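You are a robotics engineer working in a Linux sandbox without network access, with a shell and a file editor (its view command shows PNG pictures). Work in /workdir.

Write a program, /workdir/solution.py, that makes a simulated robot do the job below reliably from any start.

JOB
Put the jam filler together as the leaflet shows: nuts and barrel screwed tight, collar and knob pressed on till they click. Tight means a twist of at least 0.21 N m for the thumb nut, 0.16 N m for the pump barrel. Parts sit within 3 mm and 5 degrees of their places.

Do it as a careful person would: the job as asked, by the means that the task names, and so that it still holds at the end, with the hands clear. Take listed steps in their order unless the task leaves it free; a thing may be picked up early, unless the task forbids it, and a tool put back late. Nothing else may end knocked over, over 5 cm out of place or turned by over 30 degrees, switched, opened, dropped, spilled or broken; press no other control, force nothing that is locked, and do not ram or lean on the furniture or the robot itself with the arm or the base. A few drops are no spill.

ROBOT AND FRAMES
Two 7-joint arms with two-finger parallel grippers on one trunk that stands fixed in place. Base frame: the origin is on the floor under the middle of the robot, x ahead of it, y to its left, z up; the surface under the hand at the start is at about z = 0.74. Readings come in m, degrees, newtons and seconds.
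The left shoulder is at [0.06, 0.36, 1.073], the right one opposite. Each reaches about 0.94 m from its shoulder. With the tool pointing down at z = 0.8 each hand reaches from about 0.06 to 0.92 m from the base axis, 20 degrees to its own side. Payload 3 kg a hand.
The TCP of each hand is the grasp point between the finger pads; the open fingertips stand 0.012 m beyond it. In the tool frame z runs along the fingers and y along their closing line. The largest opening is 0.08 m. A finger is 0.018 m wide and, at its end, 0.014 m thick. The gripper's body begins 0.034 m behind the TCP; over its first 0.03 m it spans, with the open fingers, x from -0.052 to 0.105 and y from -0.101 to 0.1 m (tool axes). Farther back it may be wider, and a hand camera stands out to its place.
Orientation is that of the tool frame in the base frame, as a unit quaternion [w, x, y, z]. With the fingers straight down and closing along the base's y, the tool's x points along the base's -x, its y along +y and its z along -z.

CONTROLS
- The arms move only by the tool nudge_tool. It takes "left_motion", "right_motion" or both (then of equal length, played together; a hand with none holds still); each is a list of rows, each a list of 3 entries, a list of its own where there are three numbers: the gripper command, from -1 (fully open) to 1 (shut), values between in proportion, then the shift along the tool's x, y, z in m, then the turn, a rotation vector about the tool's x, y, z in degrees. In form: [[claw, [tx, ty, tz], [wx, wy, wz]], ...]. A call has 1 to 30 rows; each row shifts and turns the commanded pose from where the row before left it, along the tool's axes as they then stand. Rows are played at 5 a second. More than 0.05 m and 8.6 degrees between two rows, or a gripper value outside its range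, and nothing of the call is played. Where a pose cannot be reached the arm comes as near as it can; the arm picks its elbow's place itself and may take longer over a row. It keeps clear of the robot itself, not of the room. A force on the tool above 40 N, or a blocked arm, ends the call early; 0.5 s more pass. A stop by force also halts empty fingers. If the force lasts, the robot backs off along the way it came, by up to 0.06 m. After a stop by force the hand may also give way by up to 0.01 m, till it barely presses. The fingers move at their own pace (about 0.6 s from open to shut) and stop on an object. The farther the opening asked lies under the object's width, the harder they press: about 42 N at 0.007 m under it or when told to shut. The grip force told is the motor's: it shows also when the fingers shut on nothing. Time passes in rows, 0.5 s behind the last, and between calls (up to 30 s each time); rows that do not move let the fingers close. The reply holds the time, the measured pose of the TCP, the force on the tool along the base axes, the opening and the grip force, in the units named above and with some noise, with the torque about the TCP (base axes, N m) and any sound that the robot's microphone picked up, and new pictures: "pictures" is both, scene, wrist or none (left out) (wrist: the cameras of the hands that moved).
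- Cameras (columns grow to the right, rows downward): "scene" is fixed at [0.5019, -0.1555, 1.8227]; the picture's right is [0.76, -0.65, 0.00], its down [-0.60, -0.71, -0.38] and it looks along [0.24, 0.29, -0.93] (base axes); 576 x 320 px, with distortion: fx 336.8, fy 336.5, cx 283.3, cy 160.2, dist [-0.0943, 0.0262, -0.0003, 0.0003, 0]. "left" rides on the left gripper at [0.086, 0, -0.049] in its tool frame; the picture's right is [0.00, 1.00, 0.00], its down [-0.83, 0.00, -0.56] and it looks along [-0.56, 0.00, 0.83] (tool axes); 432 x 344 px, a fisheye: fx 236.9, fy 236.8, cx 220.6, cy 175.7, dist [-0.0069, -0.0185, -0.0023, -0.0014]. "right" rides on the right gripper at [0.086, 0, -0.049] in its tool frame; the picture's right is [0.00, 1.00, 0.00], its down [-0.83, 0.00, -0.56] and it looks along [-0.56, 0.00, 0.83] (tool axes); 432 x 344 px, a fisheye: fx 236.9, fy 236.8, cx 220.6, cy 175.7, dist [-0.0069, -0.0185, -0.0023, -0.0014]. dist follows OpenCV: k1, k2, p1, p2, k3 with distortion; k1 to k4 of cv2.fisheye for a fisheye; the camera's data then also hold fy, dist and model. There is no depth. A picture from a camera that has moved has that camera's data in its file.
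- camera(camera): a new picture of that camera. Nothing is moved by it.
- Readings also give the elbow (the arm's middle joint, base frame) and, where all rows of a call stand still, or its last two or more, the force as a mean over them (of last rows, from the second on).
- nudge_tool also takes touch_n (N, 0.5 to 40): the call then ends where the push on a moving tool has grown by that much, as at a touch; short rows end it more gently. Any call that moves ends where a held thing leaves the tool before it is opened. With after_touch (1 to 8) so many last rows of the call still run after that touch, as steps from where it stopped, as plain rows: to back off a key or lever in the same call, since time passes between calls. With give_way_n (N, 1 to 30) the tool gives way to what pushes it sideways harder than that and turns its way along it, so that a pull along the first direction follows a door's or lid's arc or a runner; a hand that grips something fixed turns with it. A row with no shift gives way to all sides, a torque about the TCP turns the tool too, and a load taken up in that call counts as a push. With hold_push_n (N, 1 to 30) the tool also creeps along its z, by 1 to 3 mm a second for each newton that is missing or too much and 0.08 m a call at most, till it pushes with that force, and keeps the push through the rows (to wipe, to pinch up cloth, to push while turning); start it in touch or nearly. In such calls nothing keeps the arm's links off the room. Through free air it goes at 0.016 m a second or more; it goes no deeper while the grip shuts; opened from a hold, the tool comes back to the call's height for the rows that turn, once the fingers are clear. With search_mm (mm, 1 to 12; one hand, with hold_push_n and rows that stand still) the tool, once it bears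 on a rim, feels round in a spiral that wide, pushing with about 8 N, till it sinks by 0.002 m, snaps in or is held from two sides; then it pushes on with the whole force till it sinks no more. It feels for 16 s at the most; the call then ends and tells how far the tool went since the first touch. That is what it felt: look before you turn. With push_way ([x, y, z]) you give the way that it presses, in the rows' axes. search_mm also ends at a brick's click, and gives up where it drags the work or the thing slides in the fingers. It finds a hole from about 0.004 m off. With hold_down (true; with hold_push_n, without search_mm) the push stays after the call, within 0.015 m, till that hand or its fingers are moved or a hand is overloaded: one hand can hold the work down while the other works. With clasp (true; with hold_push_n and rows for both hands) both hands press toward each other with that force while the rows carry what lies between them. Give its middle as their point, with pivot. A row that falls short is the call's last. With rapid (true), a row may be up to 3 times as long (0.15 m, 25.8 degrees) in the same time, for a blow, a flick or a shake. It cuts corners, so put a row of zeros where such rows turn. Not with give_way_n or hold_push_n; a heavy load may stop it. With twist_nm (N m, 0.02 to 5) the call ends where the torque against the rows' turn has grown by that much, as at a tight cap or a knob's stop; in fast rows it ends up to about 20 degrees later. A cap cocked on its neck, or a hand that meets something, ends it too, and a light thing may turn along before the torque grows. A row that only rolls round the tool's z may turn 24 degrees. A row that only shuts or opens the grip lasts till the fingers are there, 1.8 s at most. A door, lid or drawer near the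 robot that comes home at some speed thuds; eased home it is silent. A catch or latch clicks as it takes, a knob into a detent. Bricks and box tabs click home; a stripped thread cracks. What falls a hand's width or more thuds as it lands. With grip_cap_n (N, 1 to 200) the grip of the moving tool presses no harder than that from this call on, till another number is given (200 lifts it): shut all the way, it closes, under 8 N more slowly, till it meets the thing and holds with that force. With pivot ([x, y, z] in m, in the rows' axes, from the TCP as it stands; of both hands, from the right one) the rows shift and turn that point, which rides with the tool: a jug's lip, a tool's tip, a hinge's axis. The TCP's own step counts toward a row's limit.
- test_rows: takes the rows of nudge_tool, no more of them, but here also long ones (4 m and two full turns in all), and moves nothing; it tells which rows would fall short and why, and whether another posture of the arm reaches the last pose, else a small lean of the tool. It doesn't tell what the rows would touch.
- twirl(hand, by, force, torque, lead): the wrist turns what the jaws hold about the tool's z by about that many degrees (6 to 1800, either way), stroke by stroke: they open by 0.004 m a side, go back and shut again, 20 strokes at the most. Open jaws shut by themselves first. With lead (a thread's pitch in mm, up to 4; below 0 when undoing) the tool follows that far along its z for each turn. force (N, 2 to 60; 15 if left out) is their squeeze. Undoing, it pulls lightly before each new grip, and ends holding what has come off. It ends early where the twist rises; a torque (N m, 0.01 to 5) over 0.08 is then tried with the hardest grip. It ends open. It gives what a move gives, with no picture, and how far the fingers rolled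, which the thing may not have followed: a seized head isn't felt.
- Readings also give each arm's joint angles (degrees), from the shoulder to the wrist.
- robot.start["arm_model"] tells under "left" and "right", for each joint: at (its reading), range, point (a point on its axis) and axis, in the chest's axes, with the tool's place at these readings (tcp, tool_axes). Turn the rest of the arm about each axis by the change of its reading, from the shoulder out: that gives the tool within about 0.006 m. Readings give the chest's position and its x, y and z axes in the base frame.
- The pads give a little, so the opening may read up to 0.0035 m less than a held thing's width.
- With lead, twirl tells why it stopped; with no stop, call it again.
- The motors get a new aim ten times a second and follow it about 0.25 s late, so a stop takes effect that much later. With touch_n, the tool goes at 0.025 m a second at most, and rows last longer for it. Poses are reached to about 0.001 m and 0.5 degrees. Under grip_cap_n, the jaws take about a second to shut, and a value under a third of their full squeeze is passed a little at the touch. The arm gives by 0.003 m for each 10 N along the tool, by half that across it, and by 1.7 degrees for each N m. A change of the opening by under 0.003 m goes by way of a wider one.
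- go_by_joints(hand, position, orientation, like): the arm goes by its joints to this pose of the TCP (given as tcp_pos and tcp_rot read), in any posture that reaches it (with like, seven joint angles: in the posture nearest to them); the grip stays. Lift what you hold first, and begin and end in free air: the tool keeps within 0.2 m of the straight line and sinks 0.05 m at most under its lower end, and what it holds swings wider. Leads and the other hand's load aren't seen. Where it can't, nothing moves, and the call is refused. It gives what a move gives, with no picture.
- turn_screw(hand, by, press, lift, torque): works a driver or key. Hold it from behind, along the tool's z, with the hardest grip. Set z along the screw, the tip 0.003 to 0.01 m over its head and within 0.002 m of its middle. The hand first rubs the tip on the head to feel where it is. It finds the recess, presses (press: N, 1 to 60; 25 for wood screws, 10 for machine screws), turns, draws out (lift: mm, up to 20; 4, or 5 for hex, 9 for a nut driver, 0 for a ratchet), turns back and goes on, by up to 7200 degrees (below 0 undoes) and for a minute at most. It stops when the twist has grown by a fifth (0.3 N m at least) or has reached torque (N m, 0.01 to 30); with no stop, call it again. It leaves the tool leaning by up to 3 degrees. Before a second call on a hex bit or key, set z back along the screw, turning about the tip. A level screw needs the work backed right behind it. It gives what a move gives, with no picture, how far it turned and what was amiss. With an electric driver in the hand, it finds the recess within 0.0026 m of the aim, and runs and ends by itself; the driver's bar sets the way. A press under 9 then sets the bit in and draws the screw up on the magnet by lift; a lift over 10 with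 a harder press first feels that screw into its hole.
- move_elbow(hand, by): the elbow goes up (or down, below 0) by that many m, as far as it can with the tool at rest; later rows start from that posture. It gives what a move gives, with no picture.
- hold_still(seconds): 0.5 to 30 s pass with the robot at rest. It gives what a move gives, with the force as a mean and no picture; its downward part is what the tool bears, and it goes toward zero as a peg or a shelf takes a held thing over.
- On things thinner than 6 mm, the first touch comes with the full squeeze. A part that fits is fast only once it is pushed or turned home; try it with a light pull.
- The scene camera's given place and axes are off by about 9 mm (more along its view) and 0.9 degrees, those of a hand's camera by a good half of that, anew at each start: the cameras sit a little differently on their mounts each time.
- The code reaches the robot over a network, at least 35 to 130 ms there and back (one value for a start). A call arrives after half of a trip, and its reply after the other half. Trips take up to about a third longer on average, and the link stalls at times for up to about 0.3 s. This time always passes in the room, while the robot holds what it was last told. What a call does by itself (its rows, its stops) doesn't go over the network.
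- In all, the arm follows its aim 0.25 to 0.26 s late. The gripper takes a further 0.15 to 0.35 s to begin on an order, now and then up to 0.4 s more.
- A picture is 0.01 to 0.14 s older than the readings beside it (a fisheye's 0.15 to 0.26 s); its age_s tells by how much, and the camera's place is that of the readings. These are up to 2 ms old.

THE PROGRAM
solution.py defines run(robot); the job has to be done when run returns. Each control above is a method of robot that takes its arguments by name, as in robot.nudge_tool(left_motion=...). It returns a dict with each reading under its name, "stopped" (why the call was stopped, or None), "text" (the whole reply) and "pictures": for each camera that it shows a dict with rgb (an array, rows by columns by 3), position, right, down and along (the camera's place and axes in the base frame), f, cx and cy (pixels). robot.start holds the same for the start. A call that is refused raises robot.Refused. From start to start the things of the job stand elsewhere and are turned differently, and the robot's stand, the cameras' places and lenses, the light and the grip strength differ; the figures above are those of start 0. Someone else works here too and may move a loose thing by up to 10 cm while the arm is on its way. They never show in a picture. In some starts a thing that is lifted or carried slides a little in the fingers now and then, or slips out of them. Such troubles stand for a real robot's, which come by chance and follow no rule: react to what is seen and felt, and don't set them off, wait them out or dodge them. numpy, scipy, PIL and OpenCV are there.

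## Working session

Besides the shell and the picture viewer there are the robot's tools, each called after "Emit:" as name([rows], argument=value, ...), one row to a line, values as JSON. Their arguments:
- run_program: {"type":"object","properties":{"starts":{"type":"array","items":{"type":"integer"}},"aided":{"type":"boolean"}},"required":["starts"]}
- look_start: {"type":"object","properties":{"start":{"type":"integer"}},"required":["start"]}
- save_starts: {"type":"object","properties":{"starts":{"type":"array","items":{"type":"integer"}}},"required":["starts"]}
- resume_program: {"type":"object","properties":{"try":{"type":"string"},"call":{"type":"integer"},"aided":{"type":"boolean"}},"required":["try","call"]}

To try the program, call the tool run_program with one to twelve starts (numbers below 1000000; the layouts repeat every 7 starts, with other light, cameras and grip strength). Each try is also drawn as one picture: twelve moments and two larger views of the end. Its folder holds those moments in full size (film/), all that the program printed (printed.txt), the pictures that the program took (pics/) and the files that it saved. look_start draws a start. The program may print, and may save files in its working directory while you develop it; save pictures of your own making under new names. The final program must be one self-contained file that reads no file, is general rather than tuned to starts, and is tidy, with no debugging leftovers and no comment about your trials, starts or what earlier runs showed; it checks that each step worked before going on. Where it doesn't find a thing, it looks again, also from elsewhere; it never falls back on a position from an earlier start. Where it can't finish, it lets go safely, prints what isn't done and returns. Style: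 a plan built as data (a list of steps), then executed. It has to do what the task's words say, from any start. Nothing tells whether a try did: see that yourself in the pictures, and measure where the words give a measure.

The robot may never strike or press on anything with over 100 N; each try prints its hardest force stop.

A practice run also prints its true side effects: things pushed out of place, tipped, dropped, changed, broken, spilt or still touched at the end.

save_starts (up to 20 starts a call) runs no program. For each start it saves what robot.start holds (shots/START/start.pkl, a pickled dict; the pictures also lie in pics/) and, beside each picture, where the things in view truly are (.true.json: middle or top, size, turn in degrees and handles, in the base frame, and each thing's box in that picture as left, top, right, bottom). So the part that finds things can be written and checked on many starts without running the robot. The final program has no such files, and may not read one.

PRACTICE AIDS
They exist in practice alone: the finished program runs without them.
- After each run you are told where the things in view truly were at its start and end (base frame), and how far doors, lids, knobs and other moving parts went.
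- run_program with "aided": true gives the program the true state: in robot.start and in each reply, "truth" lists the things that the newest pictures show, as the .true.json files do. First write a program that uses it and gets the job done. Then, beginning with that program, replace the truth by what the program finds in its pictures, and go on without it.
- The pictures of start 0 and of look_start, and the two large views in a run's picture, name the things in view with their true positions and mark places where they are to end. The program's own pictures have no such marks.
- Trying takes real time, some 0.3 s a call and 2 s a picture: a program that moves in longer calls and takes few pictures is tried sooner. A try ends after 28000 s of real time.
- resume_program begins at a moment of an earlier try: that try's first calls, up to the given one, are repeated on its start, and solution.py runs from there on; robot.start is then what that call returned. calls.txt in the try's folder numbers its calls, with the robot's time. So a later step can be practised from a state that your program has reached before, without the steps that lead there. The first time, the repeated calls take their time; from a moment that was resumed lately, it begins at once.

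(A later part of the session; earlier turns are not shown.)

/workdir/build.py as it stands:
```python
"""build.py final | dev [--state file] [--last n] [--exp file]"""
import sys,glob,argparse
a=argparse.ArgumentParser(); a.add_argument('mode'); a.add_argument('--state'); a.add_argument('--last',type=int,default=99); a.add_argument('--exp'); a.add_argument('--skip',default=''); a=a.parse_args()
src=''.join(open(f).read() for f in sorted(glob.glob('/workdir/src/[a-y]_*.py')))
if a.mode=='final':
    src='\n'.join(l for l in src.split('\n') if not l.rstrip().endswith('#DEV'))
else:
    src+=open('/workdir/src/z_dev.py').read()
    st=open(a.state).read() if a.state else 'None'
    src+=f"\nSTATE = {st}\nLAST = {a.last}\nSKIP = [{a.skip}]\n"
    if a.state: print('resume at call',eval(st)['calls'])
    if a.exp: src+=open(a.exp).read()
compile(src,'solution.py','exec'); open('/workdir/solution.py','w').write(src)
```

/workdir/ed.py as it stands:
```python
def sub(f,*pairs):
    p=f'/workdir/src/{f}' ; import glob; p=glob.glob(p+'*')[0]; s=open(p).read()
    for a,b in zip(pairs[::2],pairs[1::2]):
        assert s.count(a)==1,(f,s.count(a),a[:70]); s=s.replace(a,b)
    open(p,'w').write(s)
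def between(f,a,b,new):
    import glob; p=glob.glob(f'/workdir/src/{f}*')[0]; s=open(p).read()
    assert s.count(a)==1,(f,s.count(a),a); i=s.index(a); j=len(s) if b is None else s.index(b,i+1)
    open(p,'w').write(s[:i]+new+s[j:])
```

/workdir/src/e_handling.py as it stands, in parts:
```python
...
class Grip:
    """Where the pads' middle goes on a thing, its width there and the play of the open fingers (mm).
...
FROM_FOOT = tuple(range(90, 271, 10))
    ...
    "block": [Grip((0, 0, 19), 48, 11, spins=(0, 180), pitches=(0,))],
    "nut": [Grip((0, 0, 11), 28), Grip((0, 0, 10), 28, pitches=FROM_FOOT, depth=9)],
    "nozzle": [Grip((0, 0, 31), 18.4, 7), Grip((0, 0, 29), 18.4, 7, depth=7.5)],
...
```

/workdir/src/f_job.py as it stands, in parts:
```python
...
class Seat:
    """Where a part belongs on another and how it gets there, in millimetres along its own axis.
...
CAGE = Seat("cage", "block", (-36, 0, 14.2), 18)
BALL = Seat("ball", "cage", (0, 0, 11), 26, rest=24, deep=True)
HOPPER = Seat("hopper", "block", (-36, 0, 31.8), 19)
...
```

```bash
cd /workdir && grep -n 'BALL\|"ball"\|"nut"' tmp/src_021/*.py; for s in 23 25; do V=1 ./lg 20 $s '17.valve.ball' | head -40 | cut -c1-200; done
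```

```text
tmp/src_021/a_geometry.py:193:    "nut": Shape(
tmp/src_021/a_geometry.py:219:    "ball": Shape(
tmp/src_021/d_search.py:22:    "nut": Mark("dark", (0, 0, 9), (28, 30)),
tmp/src_021/d_search.py:32:    "ball": frame(np.array([75, -57, 10]) * MM),
tmp/src_021/e_handling.py:30:    "nut": [Grip((0, 0, 11), 28)],
tmp/src_021/e_handling.py:37:    "ball": [Grip((0, 0, 9), 18, 6, depth=7.5)],
tmp/src_021/f_job.py:299:BALL = Seat("ball", "cage", (0, 0, 3), 37, rest=37)
tmp/src_021/f_job.py:321:    ("valve ball into the cage", drop_in, BALL),
1338.4 ===== 17 valve ball into the cage
1340.3 MARK 17 call 479
1340.3 choose ball right 0 37.229 59 30 30
1345.9 #480 l 12 [ 440.2 390.5 1043.6] y-0.1 t0.2 F 0.8 0.0 0.4 M -0.02 -0.01 -0.01 w 39.2 0.1
1349.9 #481 r 14 [ 765.4 -199. 807.2] y-46.1 t30.2 F 0.2 0.4 0.2 M -0.03 0.0 -0.01 w 30.3 0.1
1351.0 confirm ball q 0.62 pic 80 [ 766.6 -199.5 750. ] yaw -91.6 d [ 1.3 -0.3 0. ] err [ 0.6 -0.5 0. ] tyaw -91.0 ttilt 0
1354.1 #484 r 11 {touch_n: 4} [ 768.1 -201.5 764.2] y-46.6 t30.2 F -0.1 0.1 0.7 M -0.08 0.0 -0.04 w 30.3 0.1
1355.2 confirm ball q 0.87 pic 81 [ 766.5 -199.4 750. ] yaw -92.2 d [-0.2 0.1 0. ] err [ 0.5 -0.4 0. ] tyaw -91.0 ttilt 0
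1356.1 #487 r 1 [ 767.3 -200.6 763.4] y-47.5 t29.8 F 0.6 0.4 0.0 M -0.03 0.0 0.03 w 30.3 0.0
1357.3 #488 r 1 [ 767.3 -200.4 763.1] y-47.5 t29.8 F 0.3 0.3 -0.3 M 0.09 -0.09 -0.02 w 17.2 25.3
1364.8 #489 r 30 [718. 57.4 955. ] y91.1 t12.9 F 0.0 -0.3 -0.1 M -0.03 -0.02 -0.01 w 16.5 24.5
1368.8 #490 r 17 [685.9 209.8 858.6] y173.0 t30.3 F -0.4 0.4 0.3 M 0.01 0.04 0.02 w 16.5 24.6
1369.9 held ball q 0.89 pic 82 [687.4 209.3 845.2] yaw 128.4 lean [-0.3 -0.2] d [ 0.1 -0.4 -0.1] err [ 0.4 -0.7 -0.8] tyaw 130.0 ttilt 1
1369.9 confirm base q 0.73 pic 82 [679.2 165.1 740. ] yaw -66.2 d [ 0.1 -0.7 0. ] err [-0.8 -0.9 1.8] tyaw -66.0 ttilt 0
1373.2 #493 r 1 [687.5 209.1 850.3] y173.5 t30.2 F 0.3 -0.2 0.6 M 0.0 0.01 -0.01 w 16.5 24.8
1374.0 #494 r 1 [687.3 209.1 849.9] y173.5 t30.2 F -0.1 0.0 0.4 M -0.01 -0.01 0.0 w 16.5 24.8
1374.9 #495 r 1 [686. 209.4 849.4] y173.5 t29.8 F -1.0 0.4 -1.1 M -0.01 -0.09 0.0 w 16.5 25.0
1376.5 #496 r 4 {touch_n: 2} [686.9 209.4 846.4] y173.5 t29.9 F -1.2 -0.6 0.2 M -0.03 0.01 0.02 w 16.5 24.6 TOUCH4
1376.5 felt [ 0.1179 0.7031 36.4645]
1377.7 #497 r 1 [686.9 209.4 846.3] y173.5 t29.9 F 0.2 0.3 0.8 M 0.02 -0.02 0.0 w 28.4 0.1
1379.1 #498 r 4 [686.2 209.5 885.3] y173.5 t29.9 F 0.6 0.7 0.7 M -0.03 -0.04 0.0 w 28.4 0.0
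1385.4 #499 r 28 [ 435.4 -388.9 1044.7] y-0.3 t0.3 F -0.4 -0.2 -0.4 M -0.02 -0.01 0.0 w 28.4 0.1
1386.2 #500 r 1 [ 441.2 -390. 1042.6] y0.2 t0.3 F 0.6 0.4 0.6 M -0.02 -0.01 0.0 w 28.4 0.0
1389.8 #501 l 14 [772. 188.9 875.8] y-13.6 t0.3 F 0.7 -0.3 -0.5 M 0.0 -0.02 0.01 w 39.2 0.0
1390.9 confirm base q 0.95 pic 83 [678.8 165.9 740. ] yaw -66.3 d [-0.3 0.1 0. ] err [-1.2 -0.1 1.8] tyaw -66.0 ttilt 0
1390.9 sound ball q 1.00 pic 83 [687.1 209.2 839.3] yaw -66.3 lean [-1. -0.3] d [-0.1 0.3 42.6] err [ 0. 0.3 25.3] tyaw 134.0 ttilt 14
1390.9 short 42.587
1390.9 ===== 18 hopper over the cage
1392.8 MARK 18 call 504
1392.8 choose hopper left 0 49.779 -11 0 0
1399.9 #505 l 20 [ 581.5 -238.3 877. ] y-59.8 t0.3 F 0.5 -0.4 0.5 M -0.01 0.04 0.0 w 19.5 0.2
1401.0 confirm hopper q 0.87 pic 84 [ 621.8 -213.2 740. ] yaw 1.3 d [0.3 0.6 0. ] err [-0.2 -0.2 0.1] tyaw -44.0 ttilt 0
1402.0 #508 l 1 [ 581.6 -237.4 876.4] y-58.8 t0.2 F 0.7 0.3 -0.1 M 0.05 0.02 -0.03 w 19.5 0.0
1405.0 #509 l 12 {touch_n: 4} [ 582.6 -236.7 829.9] y-58.8 t0.5 F 1.0 0.2 -0.3 M 0.01 0.0 0.0 w 19.5 0.1
1406.1 confirm hopper q 0.93 pic 85 [ 621.4 -213.4 740. ] yaw 1.8 d [-0.4 -0.1 0. ] err [-0.6 -0.4 0.1] tyaw -44.0 ttilt 0
1407.2 #512 l 1 [ 581.8 -238.8 830.6] y-57.8 t0.3 F 0.3 0.0 0.1 M 0.02 0.0 -0.01 w 19.5 0.1
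1408.0 #513 l 1 [ 581.9 -238.8 831.7] y-57.8 t0.3 F 0.2 0.8 0.3 M -0.03 0.01 0.0 w 19.5 0.0
1408.8 #514 l 1 [ 583.2 -238.1 831.9] y-57.8 t0.3 F 0.7 -0.1 0.0 M 0.0 0.01 -0.03 w 19.5 0.0
1410.4 #515 l 1 [ 583. -238. 831.8] y-57.8 t0.3 F -0.7 1.1 0.2 M -0.03 0.05 0.01 w 2.6 25.2
1415.5 #516 l 25 [ 579.3 -232.3 1025.4] y-57.6 t0.1 F 0.0 0.3 -2.0 M -0.05 0.05 0.03 w 2.5 25.1 left hand out of reach, approached as far as the arm can: row 9 (row 9: the arm would meet the other arm
1248.5 ===== 17 valve ball into the cage
1250.3 MARK 17 call 453
1250.3 choose ball right 0 31.829 81 40 40
1255.6 #454 l 11 [ 439.3 390.2 1041.7] y0.1 t0.3 F 0.8 -0.1 -0.1 M 0.01 0.03 0.02 w 39.2 0.0
1260.4 #455 r 18 [ 777.9 -245.5 808.7] y-72.2 t39.9 F 0.4 -0.2 0.5 M -0.01 0.0 0.02 w 30.3 0.1
1261.5 confirm ball q 0.74 pic 77 [ 781. -240.2 750. ] yaw -86.8 d [3.1 4. 0. ] err [1. 0.8 0. ] tyaw -87.0 ttilt 0
1262.4 #458 r 1 [ 782. -242.5 808.2] y-72.2 t39.8 F 0.5 0.2 0.1 M -0.02 0.02 -0.01 w 30.3 0.1
1265.4 #459 r 12 {touch_n: 4} [ 782.9 -240.7 762.8] y-71.8 t40.1 F 0.0 0.1 0.2 M -0.01 -0.02 0.02 w 30.3 0.0
1266.5 confirm ball q 0.79 pic 78 [ 780.6 -240.5 750. ] yaw -87.0 d [-0.4 -0.3 0. ] err [0.6 0.5 0. ] tyaw -87.0 ttilt 0
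1267.5 #462 r 1 [ 781. -243.3 763.7] y-72.0 t40.1 F -0.8 -0.4 0.1 M -0.03 -0.01 -0.02 w 30.3 0.2
1268.2 #463 r 1 [ 781.3 -242.3 763. ] y-72.0 t40.1 F 0.4 -0.8 0.1 M 0.0 0.02 -0.01 w 30.3 0.1
1269.6 #464 r 1 [ 781.5 -242.5 763.2] y-71.4 t40.1 F 1.1 1.1 -0.2 M 0.07 -0.14 -0.08 w 17.0 36.3
1276.8 #465 r 30 [732.2 4.7 966.5] y55.5 t19.5 F -1.1 0.2 0.5 M 0.0 0.0 -0.01 w 15.8 36.2
1282.0 #466 r 23 [690.8 216. 859.6] y165.1 t40.4 F -0.9 0.8 0.9 M -0.01 -0.01 0.0 w 15.8 36.1
1283.0 held ball q 0.92 pic 79 [694.6 214.8 846.9] yaw 150.2 lean [ 0.2 -0.4] d [ 1.5 -0.3 0.9] err [ 0.6 -0.3 -1.1] tyaw 151.0 ttilt 6
1283.0 confirm base q 0.91 pic 79 [678.8 173.1 740. ] yaw -74.1 d [ 1.2 -0.2 0. ] err [ 1.8 -0.9 1.8] tyaw -74.0 ttilt 0
1285.7 #469 r 2 [689.5 216.2 848.7] y165.3 t39.9 F 0.2 -0.2 -0.8 M 0.0 -0.04 0.03 w 15.8 35.8
1286.5 #470 r 1 [688.8 215.7 849.7] y165.2 t40.0 F -0.2 0.6 -0.5 M 0.01 0.01 -0.03 w 15.8 36.3
1288.0 #471 r 5 {touch_n: 2} [688.8 215.8 846.1] y165.2 t40.0 F -0.2 -0.6 0.5 M 0.02 0.0 -0.01 w 15.8 36.2 TOUCH4
1288.0 felt [-0.217 0.1564 37.0519]
1289.2 #472 r 1 [688.8 215.7 846.1] y165.2 t40.0 F 0.7 0.3 0.1 M 0.02 0.05 0.02 w 28.5 0.0
1290.5 #473 r 4 [688.6 216.2 885.5] y165.2 t40.0 F 0.0 -0.5 -0.1 M -0.03 0.02 -0.04 w 28.5 0.1
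1297.0 #474 r 29 [ 441.5 -391.5 1041.9] y0.3 t0.2 F -0.5 0.7 0.1 M -0.01 0.01 -0.02 w 28.5 0.1
1300.3 #475 l 13 [776.1 194.6 875.5] y-13.0 t0.5 F -0.2 -0.2 0.4 M -0.03 0.02 0.04 w 39.2 0.0
1301.4 confirm base q 0.81 pic 80 [677.7 173.8 740. ] yaw -74.5 d [-0. 0.5 0. ] err [ 0.7 -0.2 1.8] tyaw -74.0 ttilt 0
1301.4 sound ball q 0.66 pic 80 [692.2 215.2 832.4] yaw -74.5 lean [-0.3 -0.1] d [-0. 0.1 35.7] err [ 0.2 1.3 18.4] tyaw 151.0 ttilt 7
1301.4 short 35.676
1301.4 ===== 18 hopper over the cage
1304.3 MARK 18 call 478
1304.3 choose hopper left 0 48.95 -57 0 0
1311.0 #479 l 18 [ 590.6 -222.9 875.8] y-105.2 t0.3 F -0.2 -0.4 0.2 M 0.0 -0.01 0.01 w 19.2 0.1
1312.1 confirm hopper q 0.87 pic 81 [ 635.7 -234.6 740. ] yaw -0.6 d [-0.3 0.1 0. ] err [0.7 0.4 0.1] tyaw -132.0 ttilt 0
1315.2 #482 l 12 {touch_n: 4} [ 589.7 -222.7 829.6] y-105.7 t0.4 F -0.7 -0.3 0.2 M 0.0 -0.01 0.0 w 19.2 0.0
1316.4 confirm hopper q 0.90 pic 82 [ 635.7 -234.5 740. ] yaw -0.4 d [-0. 0.1 0. ] err [0.7 0.5 0.1] tyaw -132.0 ttilt 0
1317.5 #485 l 1 [ 591.4 -221.9 831.4] y-105.7 t0.4 F 0.7 0.1 0.0 M 0.03 0.0 0.01 w 19.2 0.1
1318.6 #486 l 1 [ 591.8 -221.6 832.2] y-105.7 t0.4 F -0.7 -0.2 3.1 M 0.0 -0.04 -0.01 w 3.8 36.2
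1325.0 #487 l 25 [667.7 174.1 938.3] y-29.5 t0.6 F -0.3 -0.2 -2.5 M -0.04 0.03 -0.02 w 3.8 36.5
1326.1 held hopper q 0.95 pic 83 [689.7 214.5 845.6] yaw 75.5 lean [0.4 0.7] d [-1.1 -0.3 -0.3] err [ 0.3 0.2 -0.3] tyaw -55.0 ttilt 1
1326.1 confirm base q 0.90 pic 83 [677.8 173.5 740. ] yaw -74.7 d [ 0. -0.3 0. ] err [ 0.8 -0.5 1.8] tyaw -74.0 ttilt 0
1329.1 #490 l 2 [668.9 174.7 924.5] y-29.5 t0.4 F -0.3 -0.2 -1.5 M -0.08 0.07 0.02 w 3.7 36.3
```

```bash
cd /workdir && python3 - <<'E'
from ed import *
sub('f_','BALL = Seat("ball", "cage", (0, 0, 11), 26, rest=24, deep=True)','BALL = Seat("ball", "cage", (0, 0, 11), 29, rest=29, deep=True)')
sub('e_','''"nut": [Grip((0, 0, 11), 28), Grip((0, 0, 10), 28, pitches=FROM_FOOT, depth=9)],''','''"nut": [Grip((0, 0, 11), 28), Grip((0, 0, 12), 28, depth=5), Grip((0, 0, 10), 28, pitches=FROM_FOOT, depth=9)],''')
E
(timeout 560 python3 sim.py 0 3 v > tmp/s1.txt 2>&1 &) ; timeout 560 python3 sim.py 4 6 v > tmp/s2.txt 2>&1; sleep 100; cat tmp/s1.txt tmp/s2.txt | sed 's/; /\n   /g' | grep -v '^   \(base\|block\|right nut\|collar\|knob\|lid\|cage\|hopper\|aside\|left noz\|right noz\|barrel\|piston\)'
```

```text
0 True 89 aside right nut [0.647 0.26  0.74 ] [0.605  0.3424 0.74  ]
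   left nut left 0 44.7 16 0 0
   left nut left 0 50.0 1 0 0
   ball right 0 36.9 84 30 30
1 True 55 base left 0 45.3 -69 10 10
   left nut left 1 35.5 1 10 10
   left nut left 0 49.9 -3 0 0
   ball right 0 36.0 -80 30 30
2 True 66 aside right nut [0.658 0.296 0.74 ] [0.615  0.3474 0.74  ]
   left nut left 0 44.9 0 0 0
   left nut left 0 49.9 3 0 0
   ball right 0 34.5 -121 20 20
3 True 75 base left 0 47.5 -86 0 0
   left nut left 0 45.4 -37 0 0
   left nut left 0 42.0 -2 0 0
   left nut left 0 50.0 1 0 0
   ball right 0 36.0 -73 30 30
4 True 63 base left 0 43.1 -75 20 20
   left nut left 0 47.9 2 0 0
   left nut left 0 49.8 -5 0 0
   ball right 0 30.4 81 30 30
5 True 76 aside right nut [0.691 0.272 0.74 ] [0.595  0.3225 0.74  ]
   left nut left 0 42.6 5 0 0
   left nut left 0 41.7 18 0 0
   left nut left 0 50.0 1 0 0
   ball right 0 36.7 -99 30 30
6 True 70 base left 0 45.3 -68 10 10
   left nut left 0 46.0 0 0 0
   left nut left 0 41.9 0 0 0
   left nut left 0 49.9 -5 0 0
   ball right 0 36.1 -95 30 30
```

```bash
cd /workdir && python3 build.py dev && (nohup nice python3 sim.py 7 30 > tmp/s3.txt 2>&1 &)
```

```text
(no output)
```

Emit:
run_program(starts=[26,27,28,29,30,31,32,33,34,35,36,37], aided=true)

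```text
start 26: the program ran to its end; ended at 1893 s after 822 calls; force stops 0; side effects: none; picture: runs/023_start26/film.png
truly, at the start (base frame, m): filler base middle [0.832, 0.165, 0.784], turned -93.0 degrees; pump block middle [0.916, 0.458, 0.756], turned -89.0 degrees; jam nozzle middle [0.824, -0.04, 0.762], turned -112.0 degrees; jam nozzle middle [0.798, -0.104, 0.762], turned -112.0 degrees; valve cage middle [0.647, 0.508, 0.758], turned -123.0 degrees; valve ball middle [0.757, -0.185, 0.759], turned -112.0 degrees; jam hopper middle [0.847, -0.216, 0.796], turned -112.0 degrees; hopper lid middle [0.663, 0.402, 0.757], turned -98.0 degrees; piston middle [0.921, -0.074, 0.802], turned -112.0 degrees; thumb nut middle [0.691, 0.272, 0.747], turned -70.0 degrees; thumb nut middle [0.804, 0.485, 0.747], turned -97.0 degrees; pump barrel middle [0.897, -0.134, 0.783], turned -112.0 degrees; barrel collar middle [0.648, 0.027, 0.748], turned -77.0 degrees; pump knob middle [0.625, -0.101, 0.755], turned -114.0 degrees; draining board middle [0.836, -0.136, 0.752], turned -112.0 degrees
truly, at the end (base frame, m): filler base middle [0.677, 0.169, 0.784], turned -65.0 degrees; pump block middle [0.691, 0.176, 0.796], turned -65.0 degrees; jam nozzle middle [0.616, 0.19, 0.794], turned -65.0 degrees; jam nozzle middle [0.655, 0.108, 0.794], turned -64.0 degrees; valve cage middle [0.684, 0.212, 0.812], turned -65.0 degrees; valve ball middle [0.684, 0.212, 0.823], turned -51.0 degrees; jam hopper middle [0.689, -0.318, 0.79], turned -104.0 degrees; hopper lid middle [0.663, 0.402, 0.757], turned -98.0 degrees; piston middle [0.715, 0.147, 0.85], turned -94.0 degrees; thumb nut middle [0.735, 0.106, 0.819], turned -112.0 degrees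; thumb nut middle [0.665, 0.254, 0.819], turned -137.0 degrees; pump barrel middle [0.715, 0.147, 0.832], turned -92.0 degrees; barrel collar middle [0.715, 0.147, 0.869], turned -65.0 degrees; pump knob middle [0.715, 0.147, 0.91], turned -93.0 degrees
valve ball into the cage: the ball is not in its seat
valve ball into the cage: the ball is not where it was
valve ball into the cage: the fingers missed the ball
valve ball into the cage: the fingers missed the ball
valve ball into the cage: the fingers missed the ball
valve ball into the cage: the ball is not where it was
not done: valve ball into the cage; hopper over the cage; lid onto the hopper; look the filler over
step 13 time 1893.1 pics 192 real 3619

start 27: the program ran to its end; ended at 1948 s after 733 calls; force stops 0; side effects: none; picture: runs/023_start27/film.png
truly, at the start (base frame, m): filler base middle [0.761, 0.171, 0.784], turned -66.0 degrees; pump block middle [0.861, 0.43, 0.756], turned -91.0 degrees; jam nozzle middle [0.841, -0.059, 0.762], turned -117.0 degrees; jam nozzle middle [0.809, -0.122, 0.762], turned -117.0 degrees; valve cage middle [0.772, 0.516, 0.758], turned -57.0 degrees; valve ball middle [0.762, -0.199, 0.759], turned -117.0 degrees; jam hopper middle [0.85, -0.237, 0.796], turned -117.0 degrees; hopper lid middle [0.664, 0.432, 0.757], turned -59.0 degrees; piston middle [0.935, -0.101, 0.802], turned -117.0 degrees; thumb nut middle [0.783, 0.364, 0.747], turned -122.0 degrees; thumb nut middle [0.781, 0.441, 0.747], turned -85.0 degrees; pump barrel middle [0.906, -0.159, 0.783], turned -117.0 degrees; barrel collar middle [0.609, 0.0, 0.748], turned -83.0 degrees; pump knob middle [0.622, -0.141, 0.755], turned -71.0 degrees
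truly, at the end (base frame, m): filler base middle [0.673, 0.174, 0.784], turned -72.0 degrees; pump block middle [0.688, 0.18, 0.796], turned -73.0 degrees; jam nozzle middle [0.616, 0.204, 0.794], turned -73.0 degrees; jam nozzle middle [0.642, 0.119, 0.794], turned -73.0 degrees; valve cage middle [0.686, 0.216, 0.812], turned 29.0 degrees; valve ball middle [0.686, 0.216, 0.823], turned -55.0 degrees; jam hopper middle [0.711, -0.341, 0.79], turned -139.0 degrees; hopper lid middle [0.664, 0.432, 0.757], turned -59.0 degrees; piston middle [0.707, 0.148, 0.85], turned -96.0 degrees; thumb nut middle [0.672, 0.26, 0.819], turned -171.0 degrees; thumb nut middle [0.722, 0.103, 0.819], turned 177.0 degrees; pump barrel middle [0.707, 0.148, 0.832], turned -104.0 degrees; barrel collar middle [0.707, 0.148, 0.869], turned -49.0 degrees; pump knob middle [0.707, 0.148, 0.91], turned -34.0 degrees
block onto the studs: the block is not where it was
valve ball into the cage: the ball is not in its seat
valve ball into the cage: no hand can take the ball to its place
valve ball into the cage: no hand can take the ball to its place
valve ball into the cage: no hand can take the ball to its place
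valve ball into the cage: no hand can take the ball to its place
valve ball into the cage: no hand can take the ball to its place
not done: valve ball into the cage; hopper over the cage; lid onto the hopper; look the filler over
step 13 time 1947.5 pics 171 real 3881

start 28: the program ran to its end; ended at 930 s after 446 calls; force stops 0; side effects: none; picture: runs/023_start28/film.png
truly, at the start (base frame, m): filler base middle [0.794, 0.173, 0.784], turned -75.0 degrees; pump block middle [0.916, 0.46, 0.756], turned -106.0 degrees; jam nozzle middle [0.758, -0.077, 0.762], turned -89.0 degrees; jam nozzle middle [0.759, -0.147, 0.762], turned -89.0 degrees; valve cage middle [0.774, 0.525, 0.758], turned -105.0 degrees; valve ball middle [0.754, -0.237, 0.759], turned -89.0 degrees; jam hopper middle [0.849, -0.23, 0.796], turned -89.0 degrees; hopper lid middle [0.679, 0.439, 0.757], turned -79.0 degrees; piston middle [0.861, -0.07, 0.802], turned -89.0 degrees; thumb nut middle [0.647, 0.26, 0.747], turned -58.0 degrees; thumb nut middle [0.741, 0.343, 0.747], turned -86.0 degrees; pump barrel middle [0.862, -0.135, 0.783], turned -89.0 degrees; barrel collar middle [0.611, 0.09, 0.748], turned -74.0 degrees; pump knob middle [0.658, -0.091, 0.755], turned -86.0 degrees; draining board middle [0.808, -0.161, 0.752], turned -89.0 degrees
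truly, at the end (base frame, m): filler base middle [0.682, 0.168, 0.784], turned -65.0 degrees; pump block middle [0.669, 0.139, 0.785], turned 42.0 degrees; jam nozzle middle [0.758, -0.077, 0.762], turned -89.0 degrees; jam nozzle middle [0.759, -0.147, 0.762], turned -89.0 degrees; valve cage middle [0.774, 0.525, 0.758], turned -105.0 degrees; valve ball middle [0.754, -0.237, 0.759], turned -89.0 degrees; jam hopper middle [0.849, -0.23, 0.796], turned -89.0 degrees; hopper lid middle [0.642, 0.543, 0.757], turned -74.0 degrees; piston middle [0.861, -0.07, 0.802], turned -89.0 degrees; thumb nut middle [0.608, 0.341, 0.747], turned -45.0 degrees; thumb nut middle [0.741, 0.343, 0.747], turned -86.0 degrees; pump barrel middle [0.862, -0.135, 0.783], turned -89.0 degrees; barrel collar middle [0.598, -0.041, 0.748], turned -77.0 degrees; pump knob middle [0.658, -0.091, 0.755], turned -86.0 degrees
block onto the studs: the lid has slipped out of the fingers
block onto the studs: the base is not where it was
block onto the studs: the left hand did not arrive (stopped in row 12 (left hand): the held thing left the tool; the commanded pose is now the measured one)
block onto the studs: the block is nowhere to be seen
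block onto the studs: the block is nowhere to be seen
block onto the studs: the block is nowhere to be seen
not done: block onto the studs; left thumb nut screwed tight; right thumb nut screwed tight; left nozzle into its socket; right nozzle into its socket; pump barrel screwed tight; piston into the barrel; collar pressed onto the barrel; knob pressed onto the rod; valve cage into the blue ring; valve ball into the cage; hopper over the cage; lid onto the hopper; look the filler over
step 3 time 929.8 pics 114 real 2110

start 29: the program ran to its end; ended at 664 s after 287 calls; force stops 0; side effects: none; picture: runs/023_start29/film.png
truly, at the start (base frame, m): filler base middle [0.757, 0.166, 0.784], turned -62.0 degrees; pump block middle [0.87, 0.479, 0.756], turned -108.0 degrees; jam nozzle middle [0.747, -0.043, 0.762], turned -87.0 degrees; jam nozzle middle [0.75, -0.113, 0.762], turned -87.0 degrees; valve cage middle [0.775, 0.49, 0.758], turned -79.0 degrees; valve ball middle [0.747, -0.203, 0.759], turned -87.0 degrees; jam hopper middle [0.842, -0.194, 0.796], turned -87.0 degrees; hopper lid middle [0.672, 0.452, 0.757], turned -77.0 degrees; piston middle [0.85, -0.033, 0.802], turned -87.0 degrees; thumb nut middle [0.7, 0.338, 0.747], turned -94.0 degrees; thumb nut middle [0.877, 0.343, 0.747], turned -88.0 degrees; pump barrel middle [0.853, -0.098, 0.783], turned -87.0 degrees; barrel collar middle [0.586, 0.006, 0.748], turned -89.0 degrees; pump knob middle [0.64, -0.087, 0.755], turned -95.0 degrees; draining board middle [0.799, -0.126, 0.752], turned -87.0 degrees
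truly, at the end (base frame, m): filler base middle [0.676, 0.174, 0.784], turned -73.0 degrees; pump block middle [0.698, 0.12, 0.768], turned 28.0 degrees; jam nozzle middle [0.747, -0.043, 0.762], turned -87.0 degrees; jam nozzle middle [0.75, -0.113, 0.762], turned -87.0 degrees; valve cage middle [0.713, 0.557, 0.758], turned -56.0 degrees; valve ball middle [0.747, -0.203, 0.759], turned -87.0 degrees; jam hopper middle [0.842, -0.194, 0.796], turned -87.0 degrees; hopper lid middle [0.672, 0.452, 0.757], turned -77.0 degrees; piston middle [0.85, -0.033, 0.802], turned -87.0 degrees; thumb nut middle [0.7, 0.338, 0.747], turned -94.0 degrees; thumb nut middle [0.877, 0.343, 0.747], turned -88.0 degrees; pump barrel middle [0.853, -0.098, 0.783], turned -87.0 degrees; barrel collar middle [0.586, 0.006, 0.748], turned -89.0 degrees; pump knob middle [0.64, -0.087, 0.755], turned -95.0 degrees
block onto the studs: the block is not where it was
block onto the studs: the cage has slipped out of the fingers
block onto the studs: the base is not where it was
block onto the studs: the left hand did not arrive (stopped in row 11 (left hand): the held thing left the tool; the commanded pose is now the measured one)
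block onto the studs: no hand can take the block to its place
block onto the studs: no hand can take the block to its place
not done: block onto the studs; left thumb nut screwed tight; right thumb nut screwed tight; left nozzle into its socket; right nozzle into its socket; pump barrel screwed tight; piston into the barrel; collar pressed onto the barrel; knob pressed onto the rod; valve cage into the blue ring; valve ball into the cage; hopper over the cage; lid onto the hopper; look the filler over
step 3 time 663.8 pics 76 real 1762

start 30: the program ran to its end; ended at 1524 s after 536 calls; force stops 0; side effects: none; picture: runs/023_start30/film.png
truly, at the start (base frame, m): filler base middle [0.812, 0.155, 0.784], turned -109.0 degrees; pump block middle [0.844, 0.427, 0.756], turned -86.0 degrees; jam nozzle middle [0.778, -0.04, 0.762], turned -91.0 degrees; jam nozzle middle [0.776, -0.11, 0.762], turned -91.0 degrees; valve cage middle [0.765, 0.549, 0.758], turned -114.0 degrees; valve ball middle [0.767, -0.199, 0.759], turned -91.0 degrees; jam hopper middle [0.862, -0.196, 0.796], turned -91.0 degrees; hopper lid middle [0.662, 0.45, 0.757], turned -80.0 degrees; piston middle [0.881, -0.037, 0.802], turned -91.0 degrees; thumb nut middle [0.658, 0.296, 0.747], turned -105.0 degrees; thumb nut middle [0.761, 0.354, 0.747], turned -88.0 degrees; pump barrel middle [0.879, -0.102, 0.783], turned -91.0 degrees; barrel collar middle [0.604, 0.034, 0.748], turned -82.0 degrees; pump knob middle [0.671, -0.103, 0.755], turned -75.0 degrees; draining board middle [0.824, -0.126, 0.752], turned -91.0 degrees
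truly, at the end (base frame, m): filler base middle [0.675, 0.166, 0.784], turned -66.0 degrees; pump block middle [0.831, 0.426, 0.756], turned -87.0 degrees; jam nozzle middle [0.778, -0.04, 0.762], turned -91.0 degrees; jam nozzle middle [0.776, -0.11, 0.762], turned -91.0 degrees; valve cage middle [0.765, 0.549, 0.758], turned -114.0 degrees; valve ball middle [0.767, -0.199, 0.759], turned -91.0 degrees; jam hopper middle [0.862, -0.196, 0.796], turned -91.0 degrees; hopper lid middle [0.662, 0.45, 0.757], turned -80.0 degrees; piston middle [0.881, -0.037, 0.802], turned -91.0 degrees; thumb nut middle [0.61, 0.348, 0.747], turned -100.0 degrees; thumb nut middle [0.761, 0.354, 0.747], turned -88.0 degrees; pump barrel middle [0.879, -0.102, 0.783], turned -91.0 degrees; barrel collar middle [0.604, 0.034, 0.748], turned -82.0 degrees; pump knob middle [0.671, -0.103, 0.755], turned -75.0 degrees
block onto the studs: the base is not where it was
block onto the studs: the collar is nowhere to be seen
block onto the studs: the collar is nowhere to be seen
block onto the studs: the collar is nowhere to be seen
block onto the studs: the collar is nowhere to be seen
block onto the studs: the collar is nowhere to be seen
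not done: block onto the studs; left thumb nut screwed tight; right thumb nut screwed tight; left nozzle into its socket; right nozzle into its socket; pump barrel screwed tight; piston into the barrel; collar pressed onto the barrel; knob pressed onto the rod; valve cage into the blue ring; valve ball into the cage; hopper over the cage; lid onto the hopper; look the filler over
step 3 time 1524.2 pics 160 real 4232

start 31: the program ran to its end; ended at 1375 s after 438 calls; force stops 0; side effects: none; picture: runs/023_start31/film.png
truly, at the start (base frame, m): filler base middle [0.787, 0.187, 0.784], turned -109.0 degrees; pump block middle [0.915, 0.453, 0.756], turned -98.0 degrees; jam nozzle middle [0.758, -0.008, 0.762], turned -91.0 degrees; jam nozzle middle [0.757, -0.078, 0.762], turned -91.0 degrees; valve cage middle [0.799, 0.534, 0.758], turned -86.0 degrees; valve ball middle [0.748, -0.168, 0.759], turned -91.0 degrees; jam hopper middle [0.843, -0.164, 0.796], turned -91.0 degrees; hopper lid middle [0.665, 0.46, 0.757], turned -116.0 degrees; piston middle [0.861, -0.005, 0.802], turned -91.0 degrees; thumb nut middle [0.823, 0.393, 0.747], turned -109.0 degrees; thumb nut middle [0.827, 0.455, 0.747], turned -76.0 degrees; pump barrel middle [0.86, -0.07, 0.783], turned -91.0 degrees; barrel collar middle [0.588, -0.003, 0.748], turned -99.0 degrees; pump knob middle [0.619, -0.108, 0.755], turned -101.0 degrees; draining board middle [0.804, -0.094, 0.752], turned -91.0 degrees
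truly, at the end (base frame, m): filler base middle [0.687, 0.186, 0.784], turned -68.0 degrees; pump block middle [0.831, 0.444, 0.756], turned -99.0 degrees; jam nozzle middle [0.758, -0.008, 0.762], turned -91.0 degrees; jam nozzle middle [0.757, -0.078, 0.762], turned -91.0 degrees; valve cage middle [0.799, 0.534, 0.758], turned -86.0 degrees; valve ball middle [0.748, -0.168, 0.759], turned -91.0 degrees; jam hopper middle [0.843, -0.164, 0.796], turned -91.0 degrees; hopper lid middle [0.665, 0.46, 0.757], turned -116.0 degrees; piston middle [0.861, -0.005, 0.802], turned -91.0 degrees; thumb nut middle [0.731, 0.37, 0.747], turned -114.0 degrees; thumb nut middle [0.719, 0.56, 0.747], turned -40.0 degrees; pump barrel middle [0.86, -0.07, 0.783], turned -91.0 degrees; barrel collar middle [0.588, -0.003, 0.748], turned -99.0 degrees; pump knob middle [0.619, -0.108, 0.755], turned -101.0 degrees
block onto the studs: the base is not where it was
block onto the studs: the collar is nowhere to be seen
block onto the studs: the collar is nowhere to be seen
block onto the studs: the collar is nowhere to be seen
block onto the studs: the collar is nowhere to be seen
block onto the studs: the collar is nowhere to be seen
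not done: block onto the studs; left thumb nut screwed tight; right thumb nut screwed tight; left nozzle into its socket; right nozzle into its socket; pump barrel screwed tight; piston into the barrel; collar pressed onto the barrel; knob pressed onto the rod; valve cage into the blue ring; valve ball into the cage; hopper over the cage; lid onto the hopper; look the filler over
step 3 time 1375.2 pics 128 real 4129

start 32: the program ran to its end; ended at 1092 s after 480 calls; force stops 0; side effects: none; picture: runs/023_start32/film.png
truly, at the start (base frame, m): filler base middle [0.77, 0.162, 0.784], turned -68.0 degrees; pump block middle [0.844, 0.432, 0.756], turned -96.0 degrees; jam nozzle middle [0.78, -0.081, 0.762], turned -87.0 degrees; jam nozzle middle [0.783, -0.151, 0.762], turned -87.0 degrees; valve cage middle [0.766, 0.481, 0.758], turned -81.0 degrees; valve ball middle [0.78, -0.241, 0.759], turned -87.0 degrees; jam hopper middle [0.875, -0.232, 0.796], turned -87.0 degrees; hopper lid middle [0.672, 0.455, 0.757], turned -98.0 degrees; piston middle [0.882, -0.071, 0.802], turned -87.0 degrees; thumb nut middle [0.752, 0.335, 0.747], turned -84.0 degrees; thumb nut middle [0.642, 0.338, 0.747], turned -87.0 degrees; pump barrel middle [0.885, -0.136, 0.783], turned -87.0 degrees; barrel collar middle [0.658, -0.038, 0.748], turned -110.0 degrees; pump knob middle [0.648, -0.114, 0.755], turned -119.0 degrees; draining board middle [0.832, -0.164, 0.752], turned -87.0 degrees
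truly, at the end (base frame, m): filler base middle [0.675, 0.175, 0.784], turned -75.0 degrees; pump block middle [0.833, 0.431, 0.756], turned -98.0 degrees; jam nozzle middle [0.78, -0.081, 0.762], turned -87.0 degrees; jam nozzle middle [0.783, -0.151, 0.762], turned -87.0 degrees; valve cage middle [0.766, 0.481, 0.758], turned -81.0 degrees; valve ball middle [0.78, -0.241, 0.759], turned -87.0 degrees; jam hopper middle [0.875, -0.232, 0.796], turned -87.0 degrees; hopper lid middle [0.672, 0.455, 0.757], turned -98.0 degrees; piston middle [0.882, -0.071, 0.802], turned -87.0 degrees; thumb nut middle [0.752, 0.335, 0.747], turned -84.0 degrees; thumb nut middle [0.642, 0.338, 0.747], turned -87.0 degrees; pump barrel middle [0.885, -0.136, 0.783], turned -87.0 degrees; barrel collar middle [0.658, -0.038, 0.748], turned -110.0 degrees; pump knob middle [0.648, -0.114, 0.755], turned -119.0 degrees
block onto the studs: the base is not where it was
block onto the studs: the base is not where it was
block onto the studs: the base is not where it was
block onto the studs: the base is not where it was
block onto the studs: the base is not where it was
block onto the studs: the base is not where it was
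not done: block onto the studs; left thumb nut screwed tight; right thumb nut screwed tight; left nozzle into its socket; right nozzle into its socket; pump barrel screwed tight; piston into the barrel; collar pressed onto the barrel; knob pressed onto the rod; valve cage into the blue ring; valve ball into the cage; hopper over the cage; lid onto the hopper; look the filler over
step 3 time 1092.0 pics 140 real 3378

start 33: the program ran to its end; ended at 1514 s after 719 calls; force stops 1, the hardest at 40 N; side effects: none; picture: runs/023_start33/film.png
truly, at the start (base frame, m): filler base middle [0.832, 0.165, 0.784], turned -93.0 degrees; pump block middle [0.916, 0.458, 0.756], turned -89.0 degrees; jam nozzle middle [0.824, -0.04, 0.762], turned -112.0 degrees; jam nozzle middle [0.798, -0.104, 0.762], turned -112.0 degrees; valve cage middle [0.647, 0.508, 0.758], turned -123.0 degrees; valve ball middle [0.757, -0.185, 0.759], turned -112.0 degrees; jam hopper middle [0.847, -0.216, 0.796], turned -112.0 degrees; hopper lid middle [0.663, 0.402, 0.757], turned -98.0 degrees; piston middle [0.921, -0.074, 0.802], turned -112.0 degrees; thumb nut middle [0.691, 0.272, 0.747], turned -70.0 degrees; thumb nut middle [0.804, 0.485, 0.747], turned -97.0 degrees; pump barrel middle [0.897, -0.134, 0.783], turned -112.0 degrees; barrel collar middle [0.648, 0.027, 0.748], turned -77.0 degrees; pump knob middle [0.625, -0.101, 0.755], turned -114.0 degrees; draining board middle [0.836, -0.136, 0.752], turned -112.0 degrees
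truly, at the end (base frame, m): filler base middle [0.676, 0.167, 0.784], turned -64.0 degrees; pump block middle [0.829, 0.448, 0.756], turned -90.0 degrees; jam nozzle middle [0.824, -0.04, 0.762], turned -112.0 degrees; jam nozzle middle [0.798, -0.104, 0.762], turned -112.0 degrees; valve cage middle [0.647, 0.508, 0.758], turned -123.0 degrees; valve ball middle [0.757, -0.185, 0.759], turned -112.0 degrees; jam hopper middle [0.847, -0.216, 0.796], turned -112.0 degrees; hopper lid middle [0.663, 0.402, 0.757], turned -98.0 degrees; piston middle [0.921, -0.074, 0.802], turned -112.0 degrees; thumb nut middle [0.594, 0.321, 0.747], turned -66.0 degrees; thumb nut middle [0.734, 0.523, 0.747], turned -64.0 degrees; pump barrel middle [0.897, -0.134, 0.783], turned -112.0 degrees; barrel collar middle [0.632, -0.044, 0.748], turned -79.0 degrees; pump knob middle [0.625, -0.101, 0.755], turned -114.0 degrees
draw the base within reach: the collar is not where it was
block onto the studs: the base is not where it was
block onto the studs: the board is nowhere to be seen
block onto the studs: the barrel is nowhere to be seen
block onto the studs: the board is nowhere to be seen
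block onto the studs: the board is nowhere to be seen
block onto the studs: the board is nowhere to be seen
not done: block onto the studs; left thumb nut screwed tight; right thumb nut screwed tight; left nozzle into its socket; right nozzle into its socket; pump barrel screwed tight; piston into the barrel; collar pressed onto the barrel; knob pressed onto the rod; valve cage into the blue ring; valve ball into the cage; hopper over the cage; lid onto the hopper; look the filler over
step 3 time 1514.0 pics 216 real 4260

start 34: the program ran to its end; ended at 1250 s after 429 calls; force stops 0; side effects: none; picture: runs/023_start34/film.png
truly, at the start (base frame, m): filler base middle [0.761, 0.171, 0.784], turned -66.0 degrees; pump block middle [0.861, 0.43, 0.756], turned -91.0 degrees; jam nozzle middle [0.841, -0.059, 0.762], turned -117.0 degrees; jam nozzle middle [0.809, -0.122, 0.762], turned -117.0 degrees; valve cage middle [0.772, 0.516, 0.758], turned -57.0 degrees; valve ball middle [0.762, -0.199, 0.759], turned -117.0 degrees; jam hopper middle [0.85, -0.237, 0.796], turned -117.0 degrees; hopper lid middle [0.664, 0.432, 0.757], turned -59.0 degrees; piston middle [0.935, -0.101, 0.802], turned -117.0 degrees; thumb nut middle [0.783, 0.364, 0.747], turned -122.0 degrees; thumb nut middle [0.781, 0.441, 0.747], turned -85.0 degrees; pump barrel middle [0.906, -0.159, 0.783], turned -117.0 degrees; barrel collar middle [0.609, 0.0, 0.748], turned -83.0 degrees; pump knob middle [0.622, -0.141, 0.755], turned -71.0 degrees; draining board middle [0.845, -0.157, 0.752], turned -117.0 degrees
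truly, at the end (base frame, m): filler base middle [0.676, 0.173, 0.784], turned -74.0 degrees; pump block middle [0.831, 0.427, 0.756], turned -92.0 degrees; jam nozzle middle [0.841, -0.059, 0.762], turned -117.0 degrees; jam nozzle middle [0.809, -0.122, 0.762], turned -117.0 degrees; valve cage middle [0.772, 0.516, 0.758], turned -57.0 degrees; valve ball middle [0.762, -0.199, 0.759], turned -117.0 degrees; jam hopper middle [0.85, -0.237, 0.796], turned -117.0 degrees; hopper lid middle [0.664, 0.432, 0.757], turned -59.0 degrees; piston middle [0.935, -0.101, 0.802], turned -117.0 degrees; thumb nut middle [0.791, 0.282, 0.747], turned -122.0 degrees; thumb nut middle [0.7, 0.539, 0.747], turned -77.0 degrees; pump barrel middle [0.906, -0.159, 0.783], turned -117.0 degrees; barrel collar middle [0.609, 0.0, 0.748], turned -83.0 degrees; pump knob middle [0.622, -0.141, 0.755], turned -71.0 degrees
block onto the studs: the left nut is not where it was
block onto the studs: the base is not where it was
block onto the studs: the collar is nowhere to be seen
block onto the studs: the collar is nowhere to be seen
block onto the studs: the collar is nowhere to be seen
block onto the studs: the collar is nowhere to be seen
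not done: block onto the studs; left thumb nut screwed tight; right thumb nut screwed tight; left nozzle into its socket; right nozzle into its socket; pump barrel screwed tight; piston into the barrel; collar pressed onto the barrel; knob pressed onto the rod; valve cage into the blue ring; valve ball into the cage; hopper over the cage; lid onto the hopper; look the filler over
step 3 time 1250.2 pics 125 real 3821

start 35: the program ran to its end; ended at 2601 s after 1087 calls; force stops 0; side effects: none; picture: runs/023_start35/film.png
truly, at the start (base frame, m): filler base middle [0.794, 0.173, 0.784], turned -75.0 degrees; pump block middle [0.916, 0.46, 0.756], turned -106.0 degrees; jam nozzle middle [0.758, -0.077, 0.762], turned -89.0 degrees; jam nozzle middle [0.759, -0.147, 0.762], turned -89.0 degrees; valve cage middle [0.774, 0.525, 0.758], turned -105.0 degrees; valve ball middle [0.754, -0.237, 0.759], turned -89.0 degrees; jam hopper middle [0.849, -0.23, 0.796], turned -89.0 degrees; hopper lid middle [0.679, 0.439, 0.757], turned -79.0 degrees; piston middle [0.861, -0.07, 0.802], turned -89.0 degrees; thumb nut middle [0.647, 0.26, 0.747], turned -58.0 degrees; thumb nut middle [0.741, 0.343, 0.747], turned -86.0 degrees; pump barrel middle [0.862, -0.135, 0.783], turned -89.0 degrees; barrel collar middle [0.611, 0.09, 0.748], turned -74.0 degrees; pump knob middle [0.658, -0.091, 0.755], turned -86.0 degrees; draining board middle [0.808, -0.161, 0.752], turned -89.0 degrees
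truly, at the end (base frame, m): filler base middle [0.683, 0.172, 0.784], turned -67.0 degrees; pump block middle [0.698, 0.178, 0.796], turned -67.0 degrees; jam nozzle middle [0.624, 0.196, 0.794], turned -66.0 degrees; jam nozzle middle [0.658, 0.113, 0.794], turned -68.0 degrees; valve cage middle [0.693, 0.215, 0.812], turned -57.0 degrees; valve ball middle [0.693, 0.215, 0.823], turned 114.0 degrees; jam hopper middle [0.819, -0.387, 0.79], turned -105.0 degrees; hopper lid middle [0.622, 0.541, 0.757], turned -70.0 degrees; piston middle [0.72, 0.149, 0.85], turned -60.0 degrees; thumb nut middle [0.675, 0.258, 0.819], turned -72.0 degrees; thumb nut middle [0.738, 0.106, 0.819], turned -133.0 degrees; pump barrel middle [0.72, 0.149, 0.832], turned -93.0 degrees; barrel collar middle [0.72, 0.149, 0.869], turned -76.0 degrees; pump knob middle [0.72, 0.149, 0.91], turned -66.0 degrees; draining board middle [0.84, 0.104, 0.795], turned -105.0 degrees; jam filler leaflet middle [1.118, 0.249, 0.873], turned -94.0 degrees
block onto the studs: the block is not where it was
block onto the studs: the base is not where it was
block onto the studs: the left hand did not arrive (stopped in row 8 (left hand): the held thing left the tool; the commanded pose is now the measured one)
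valve ball into the cage: the ball is not where it was
valve ball into the cage: the ball is not in its seat
valve ball into the cage: the right hand did not arrive (stopped in row 19 (right hand): the held thing left the tool; the commanded pose is now the measured one)
valve ball into the cage: the board is nowhere to be seen
stop
step 13 time 2600.6 pics 279 real 4532

start 36: the program ran to its end; ended at 1427 s after 472 calls; force stops 0; side effects: none; picture: runs/023_start36/film.png
truly, at the start (base frame, m): filler base middle [0.757, 0.166, 0.784], turned -62.0 degrees; pump block middle [0.87, 0.479, 0.756], turned -108.0 degrees; jam nozzle middle [0.747, -0.043, 0.762], turned -87.0 degrees; jam nozzle middle [0.75, -0.113, 0.762], turned -87.0 degrees; valve cage middle [0.775, 0.49, 0.758], turned -79.0 degrees; valve ball middle [0.747, -0.203, 0.759], turned -87.0 degrees; jam hopper middle [0.842, -0.194, 0.796], turned -87.0 degrees; hopper lid middle [0.672, 0.452, 0.757], turned -77.0 degrees; piston middle [0.85, -0.033, 0.802], turned -87.0 degrees; thumb nut middle [0.7, 0.338, 0.747], turned -94.0 degrees; thumb nut middle [0.877, 0.343, 0.747], turned -88.0 degrees; pump barrel middle [0.853, -0.098, 0.783], turned -87.0 degrees; barrel collar middle [0.586, 0.006, 0.748], turned -89.0 degrees; pump knob middle [0.64, -0.087, 0.755], turned -95.0 degrees; draining board middle [0.799, -0.126, 0.752], turned -87.0 degrees
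truly, at the end (base frame, m): filler base middle [0.681, 0.172, 0.784], turned -73.0 degrees; pump block middle [0.825, 0.471, 0.756], turned -109.0 degrees; jam nozzle middle [0.747, -0.043, 0.762], turned -87.0 degrees; jam nozzle middle [0.75, -0.113, 0.762], turned -87.0 degrees; valve cage middle [0.771, 0.594, 0.758], turned -73.0 degrees; valve ball middle [0.747, -0.203, 0.759], turned -87.0 degrees; jam hopper middle [0.842, -0.194, 0.796], turned -87.0 degrees; hopper lid middle [0.672, 0.452, 0.757], turned -77.0 degrees; piston middle [0.85, -0.033, 0.802], turned -87.0 degrees; thumb nut middle [0.7, 0.338, 0.747], turned -94.0 degrees; thumb nut middle [0.877, 0.343, 0.747], turned -88.0 degrees; pump barrel middle [0.853, -0.098, 0.783], turned -87.0 degrees; barrel collar middle [0.586, 0.006, 0.748], turned -89.0 degrees; pump knob middle [0.64, -0.087, 0.755], turned -95.0 degrees
block onto the studs: the base is not where it was
block onto the studs: the collar is nowhere to be seen
block onto the studs: the collar is nowhere to be seen
block onto the studs: the collar is nowhere to be seen
block onto the studs: the collar is nowhere to be seen
block onto the studs: the collar is nowhere to be seen
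not done: block onto the studs; left thumb nut screwed tight; right thumb nut screwed tight; left nozzle into its socket; right nozzle into its socket; pump barrel screwed tight; piston into the barrel; collar pressed onto the barrel; knob pressed onto the rod; valve cage into the blue ring; valve ball into the cage; hopper over the cage; lid onto the hopper; look the filler over
step 3 time 1427.0 pics 139 real 4096

start 37: the program ran to its end; ended at 1267 s after 500 calls; force stops 0; side effects: none; picture: runs/023_start37/film.png
truly, at the start (base frame, m): filler base middle [0.812, 0.155, 0.784], turned -109.0 degrees; pump block middle [0.844, 0.427, 0.756], turned -86.0 degrees; jam nozzle middle [0.778, -0.04, 0.762], turned -91.0 degrees; jam nozzle middle [0.776, -0.11, 0.762], turned -91.0 degrees; valve cage middle [0.765, 0.549, 0.758], turned -114.0 degrees; valve ball middle [0.767, -0.199, 0.759], turned -91.0 degrees; jam hopper middle [0.862, -0.196, 0.796], turned -91.0 degrees; hopper lid middle [0.662, 0.45, 0.757], turned -80.0 degrees; piston middle [0.881, -0.037, 0.802], turned -91.0 degrees; thumb nut middle [0.658, 0.296, 0.747], turned -105.0 degrees; thumb nut middle [0.761, 0.354, 0.747], turned -88.0 degrees; pump barrel middle [0.879, -0.102, 0.783], turned -91.0 degrees; barrel collar middle [0.604, 0.034, 0.748], turned -82.0 degrees; pump knob middle [0.671, -0.103, 0.755], turned -75.0 degrees; draining board middle [0.824, -0.126, 0.752], turned -91.0 degrees
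truly, at the end (base frame, m): filler base middle [0.68, 0.165, 0.784], turned -66.0 degrees; pump block middle [0.855, 0.095, 0.756], turned -103.0 degrees; jam nozzle middle [0.778, -0.04, 0.762], turned -91.0 degrees; jam nozzle middle [0.776, -0.11, 0.762], turned -91.0 degrees; valve cage middle [0.765, 0.549, 0.758], turned -114.0 degrees; jam hopper middle [0.862, -0.196, 0.796], turned -91.0 degrees; hopper lid middle [0.662, 0.45, 0.757], turned -80.0 degrees; piston middle [0.881, -0.037, 0.802], turned -91.0 degrees; thumb nut middle [0.612, 0.347, 0.747], turned -105.0 degrees; thumb nut middle [0.761, 0.354, 0.747], turned -88.0 degrees; pump barrel middle [0.879, -0.102, 0.783], turned -91.0 degrees; barrel collar middle [0.604, 0.034, 0.748], turned -82.0 degrees; pump knob middle [0.671, -0.103, 0.755], turned -75.0 degrees
block onto the studs: the base is not where it was
block onto the studs: the right nut is nowhere to be seen
block onto the studs: the left hand did not arrive (stopped in row 9 (left hand): the held thing left the tool; the commanded pose is now the measured one)
block onto the studs: the block is nowhere to be seen
block onto the studs: the block is nowhere to be seen
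block onto the studs: the block is nowhere to be seen
not done: block onto the studs; left thumb nut screwed tight; right thumb nut screwed tight; left nozzle into its socket; right nozzle into its socket; pump barrel screwed tight; piston into the barrel; collar pressed onto the barrel; knob pressed onto the rod; valve cage into the blue ring; valve ball into the cage; hopper over the cage; lid onto the hopper; look the filler over
step 3 time 1266.9 pics 145 real 3403
```

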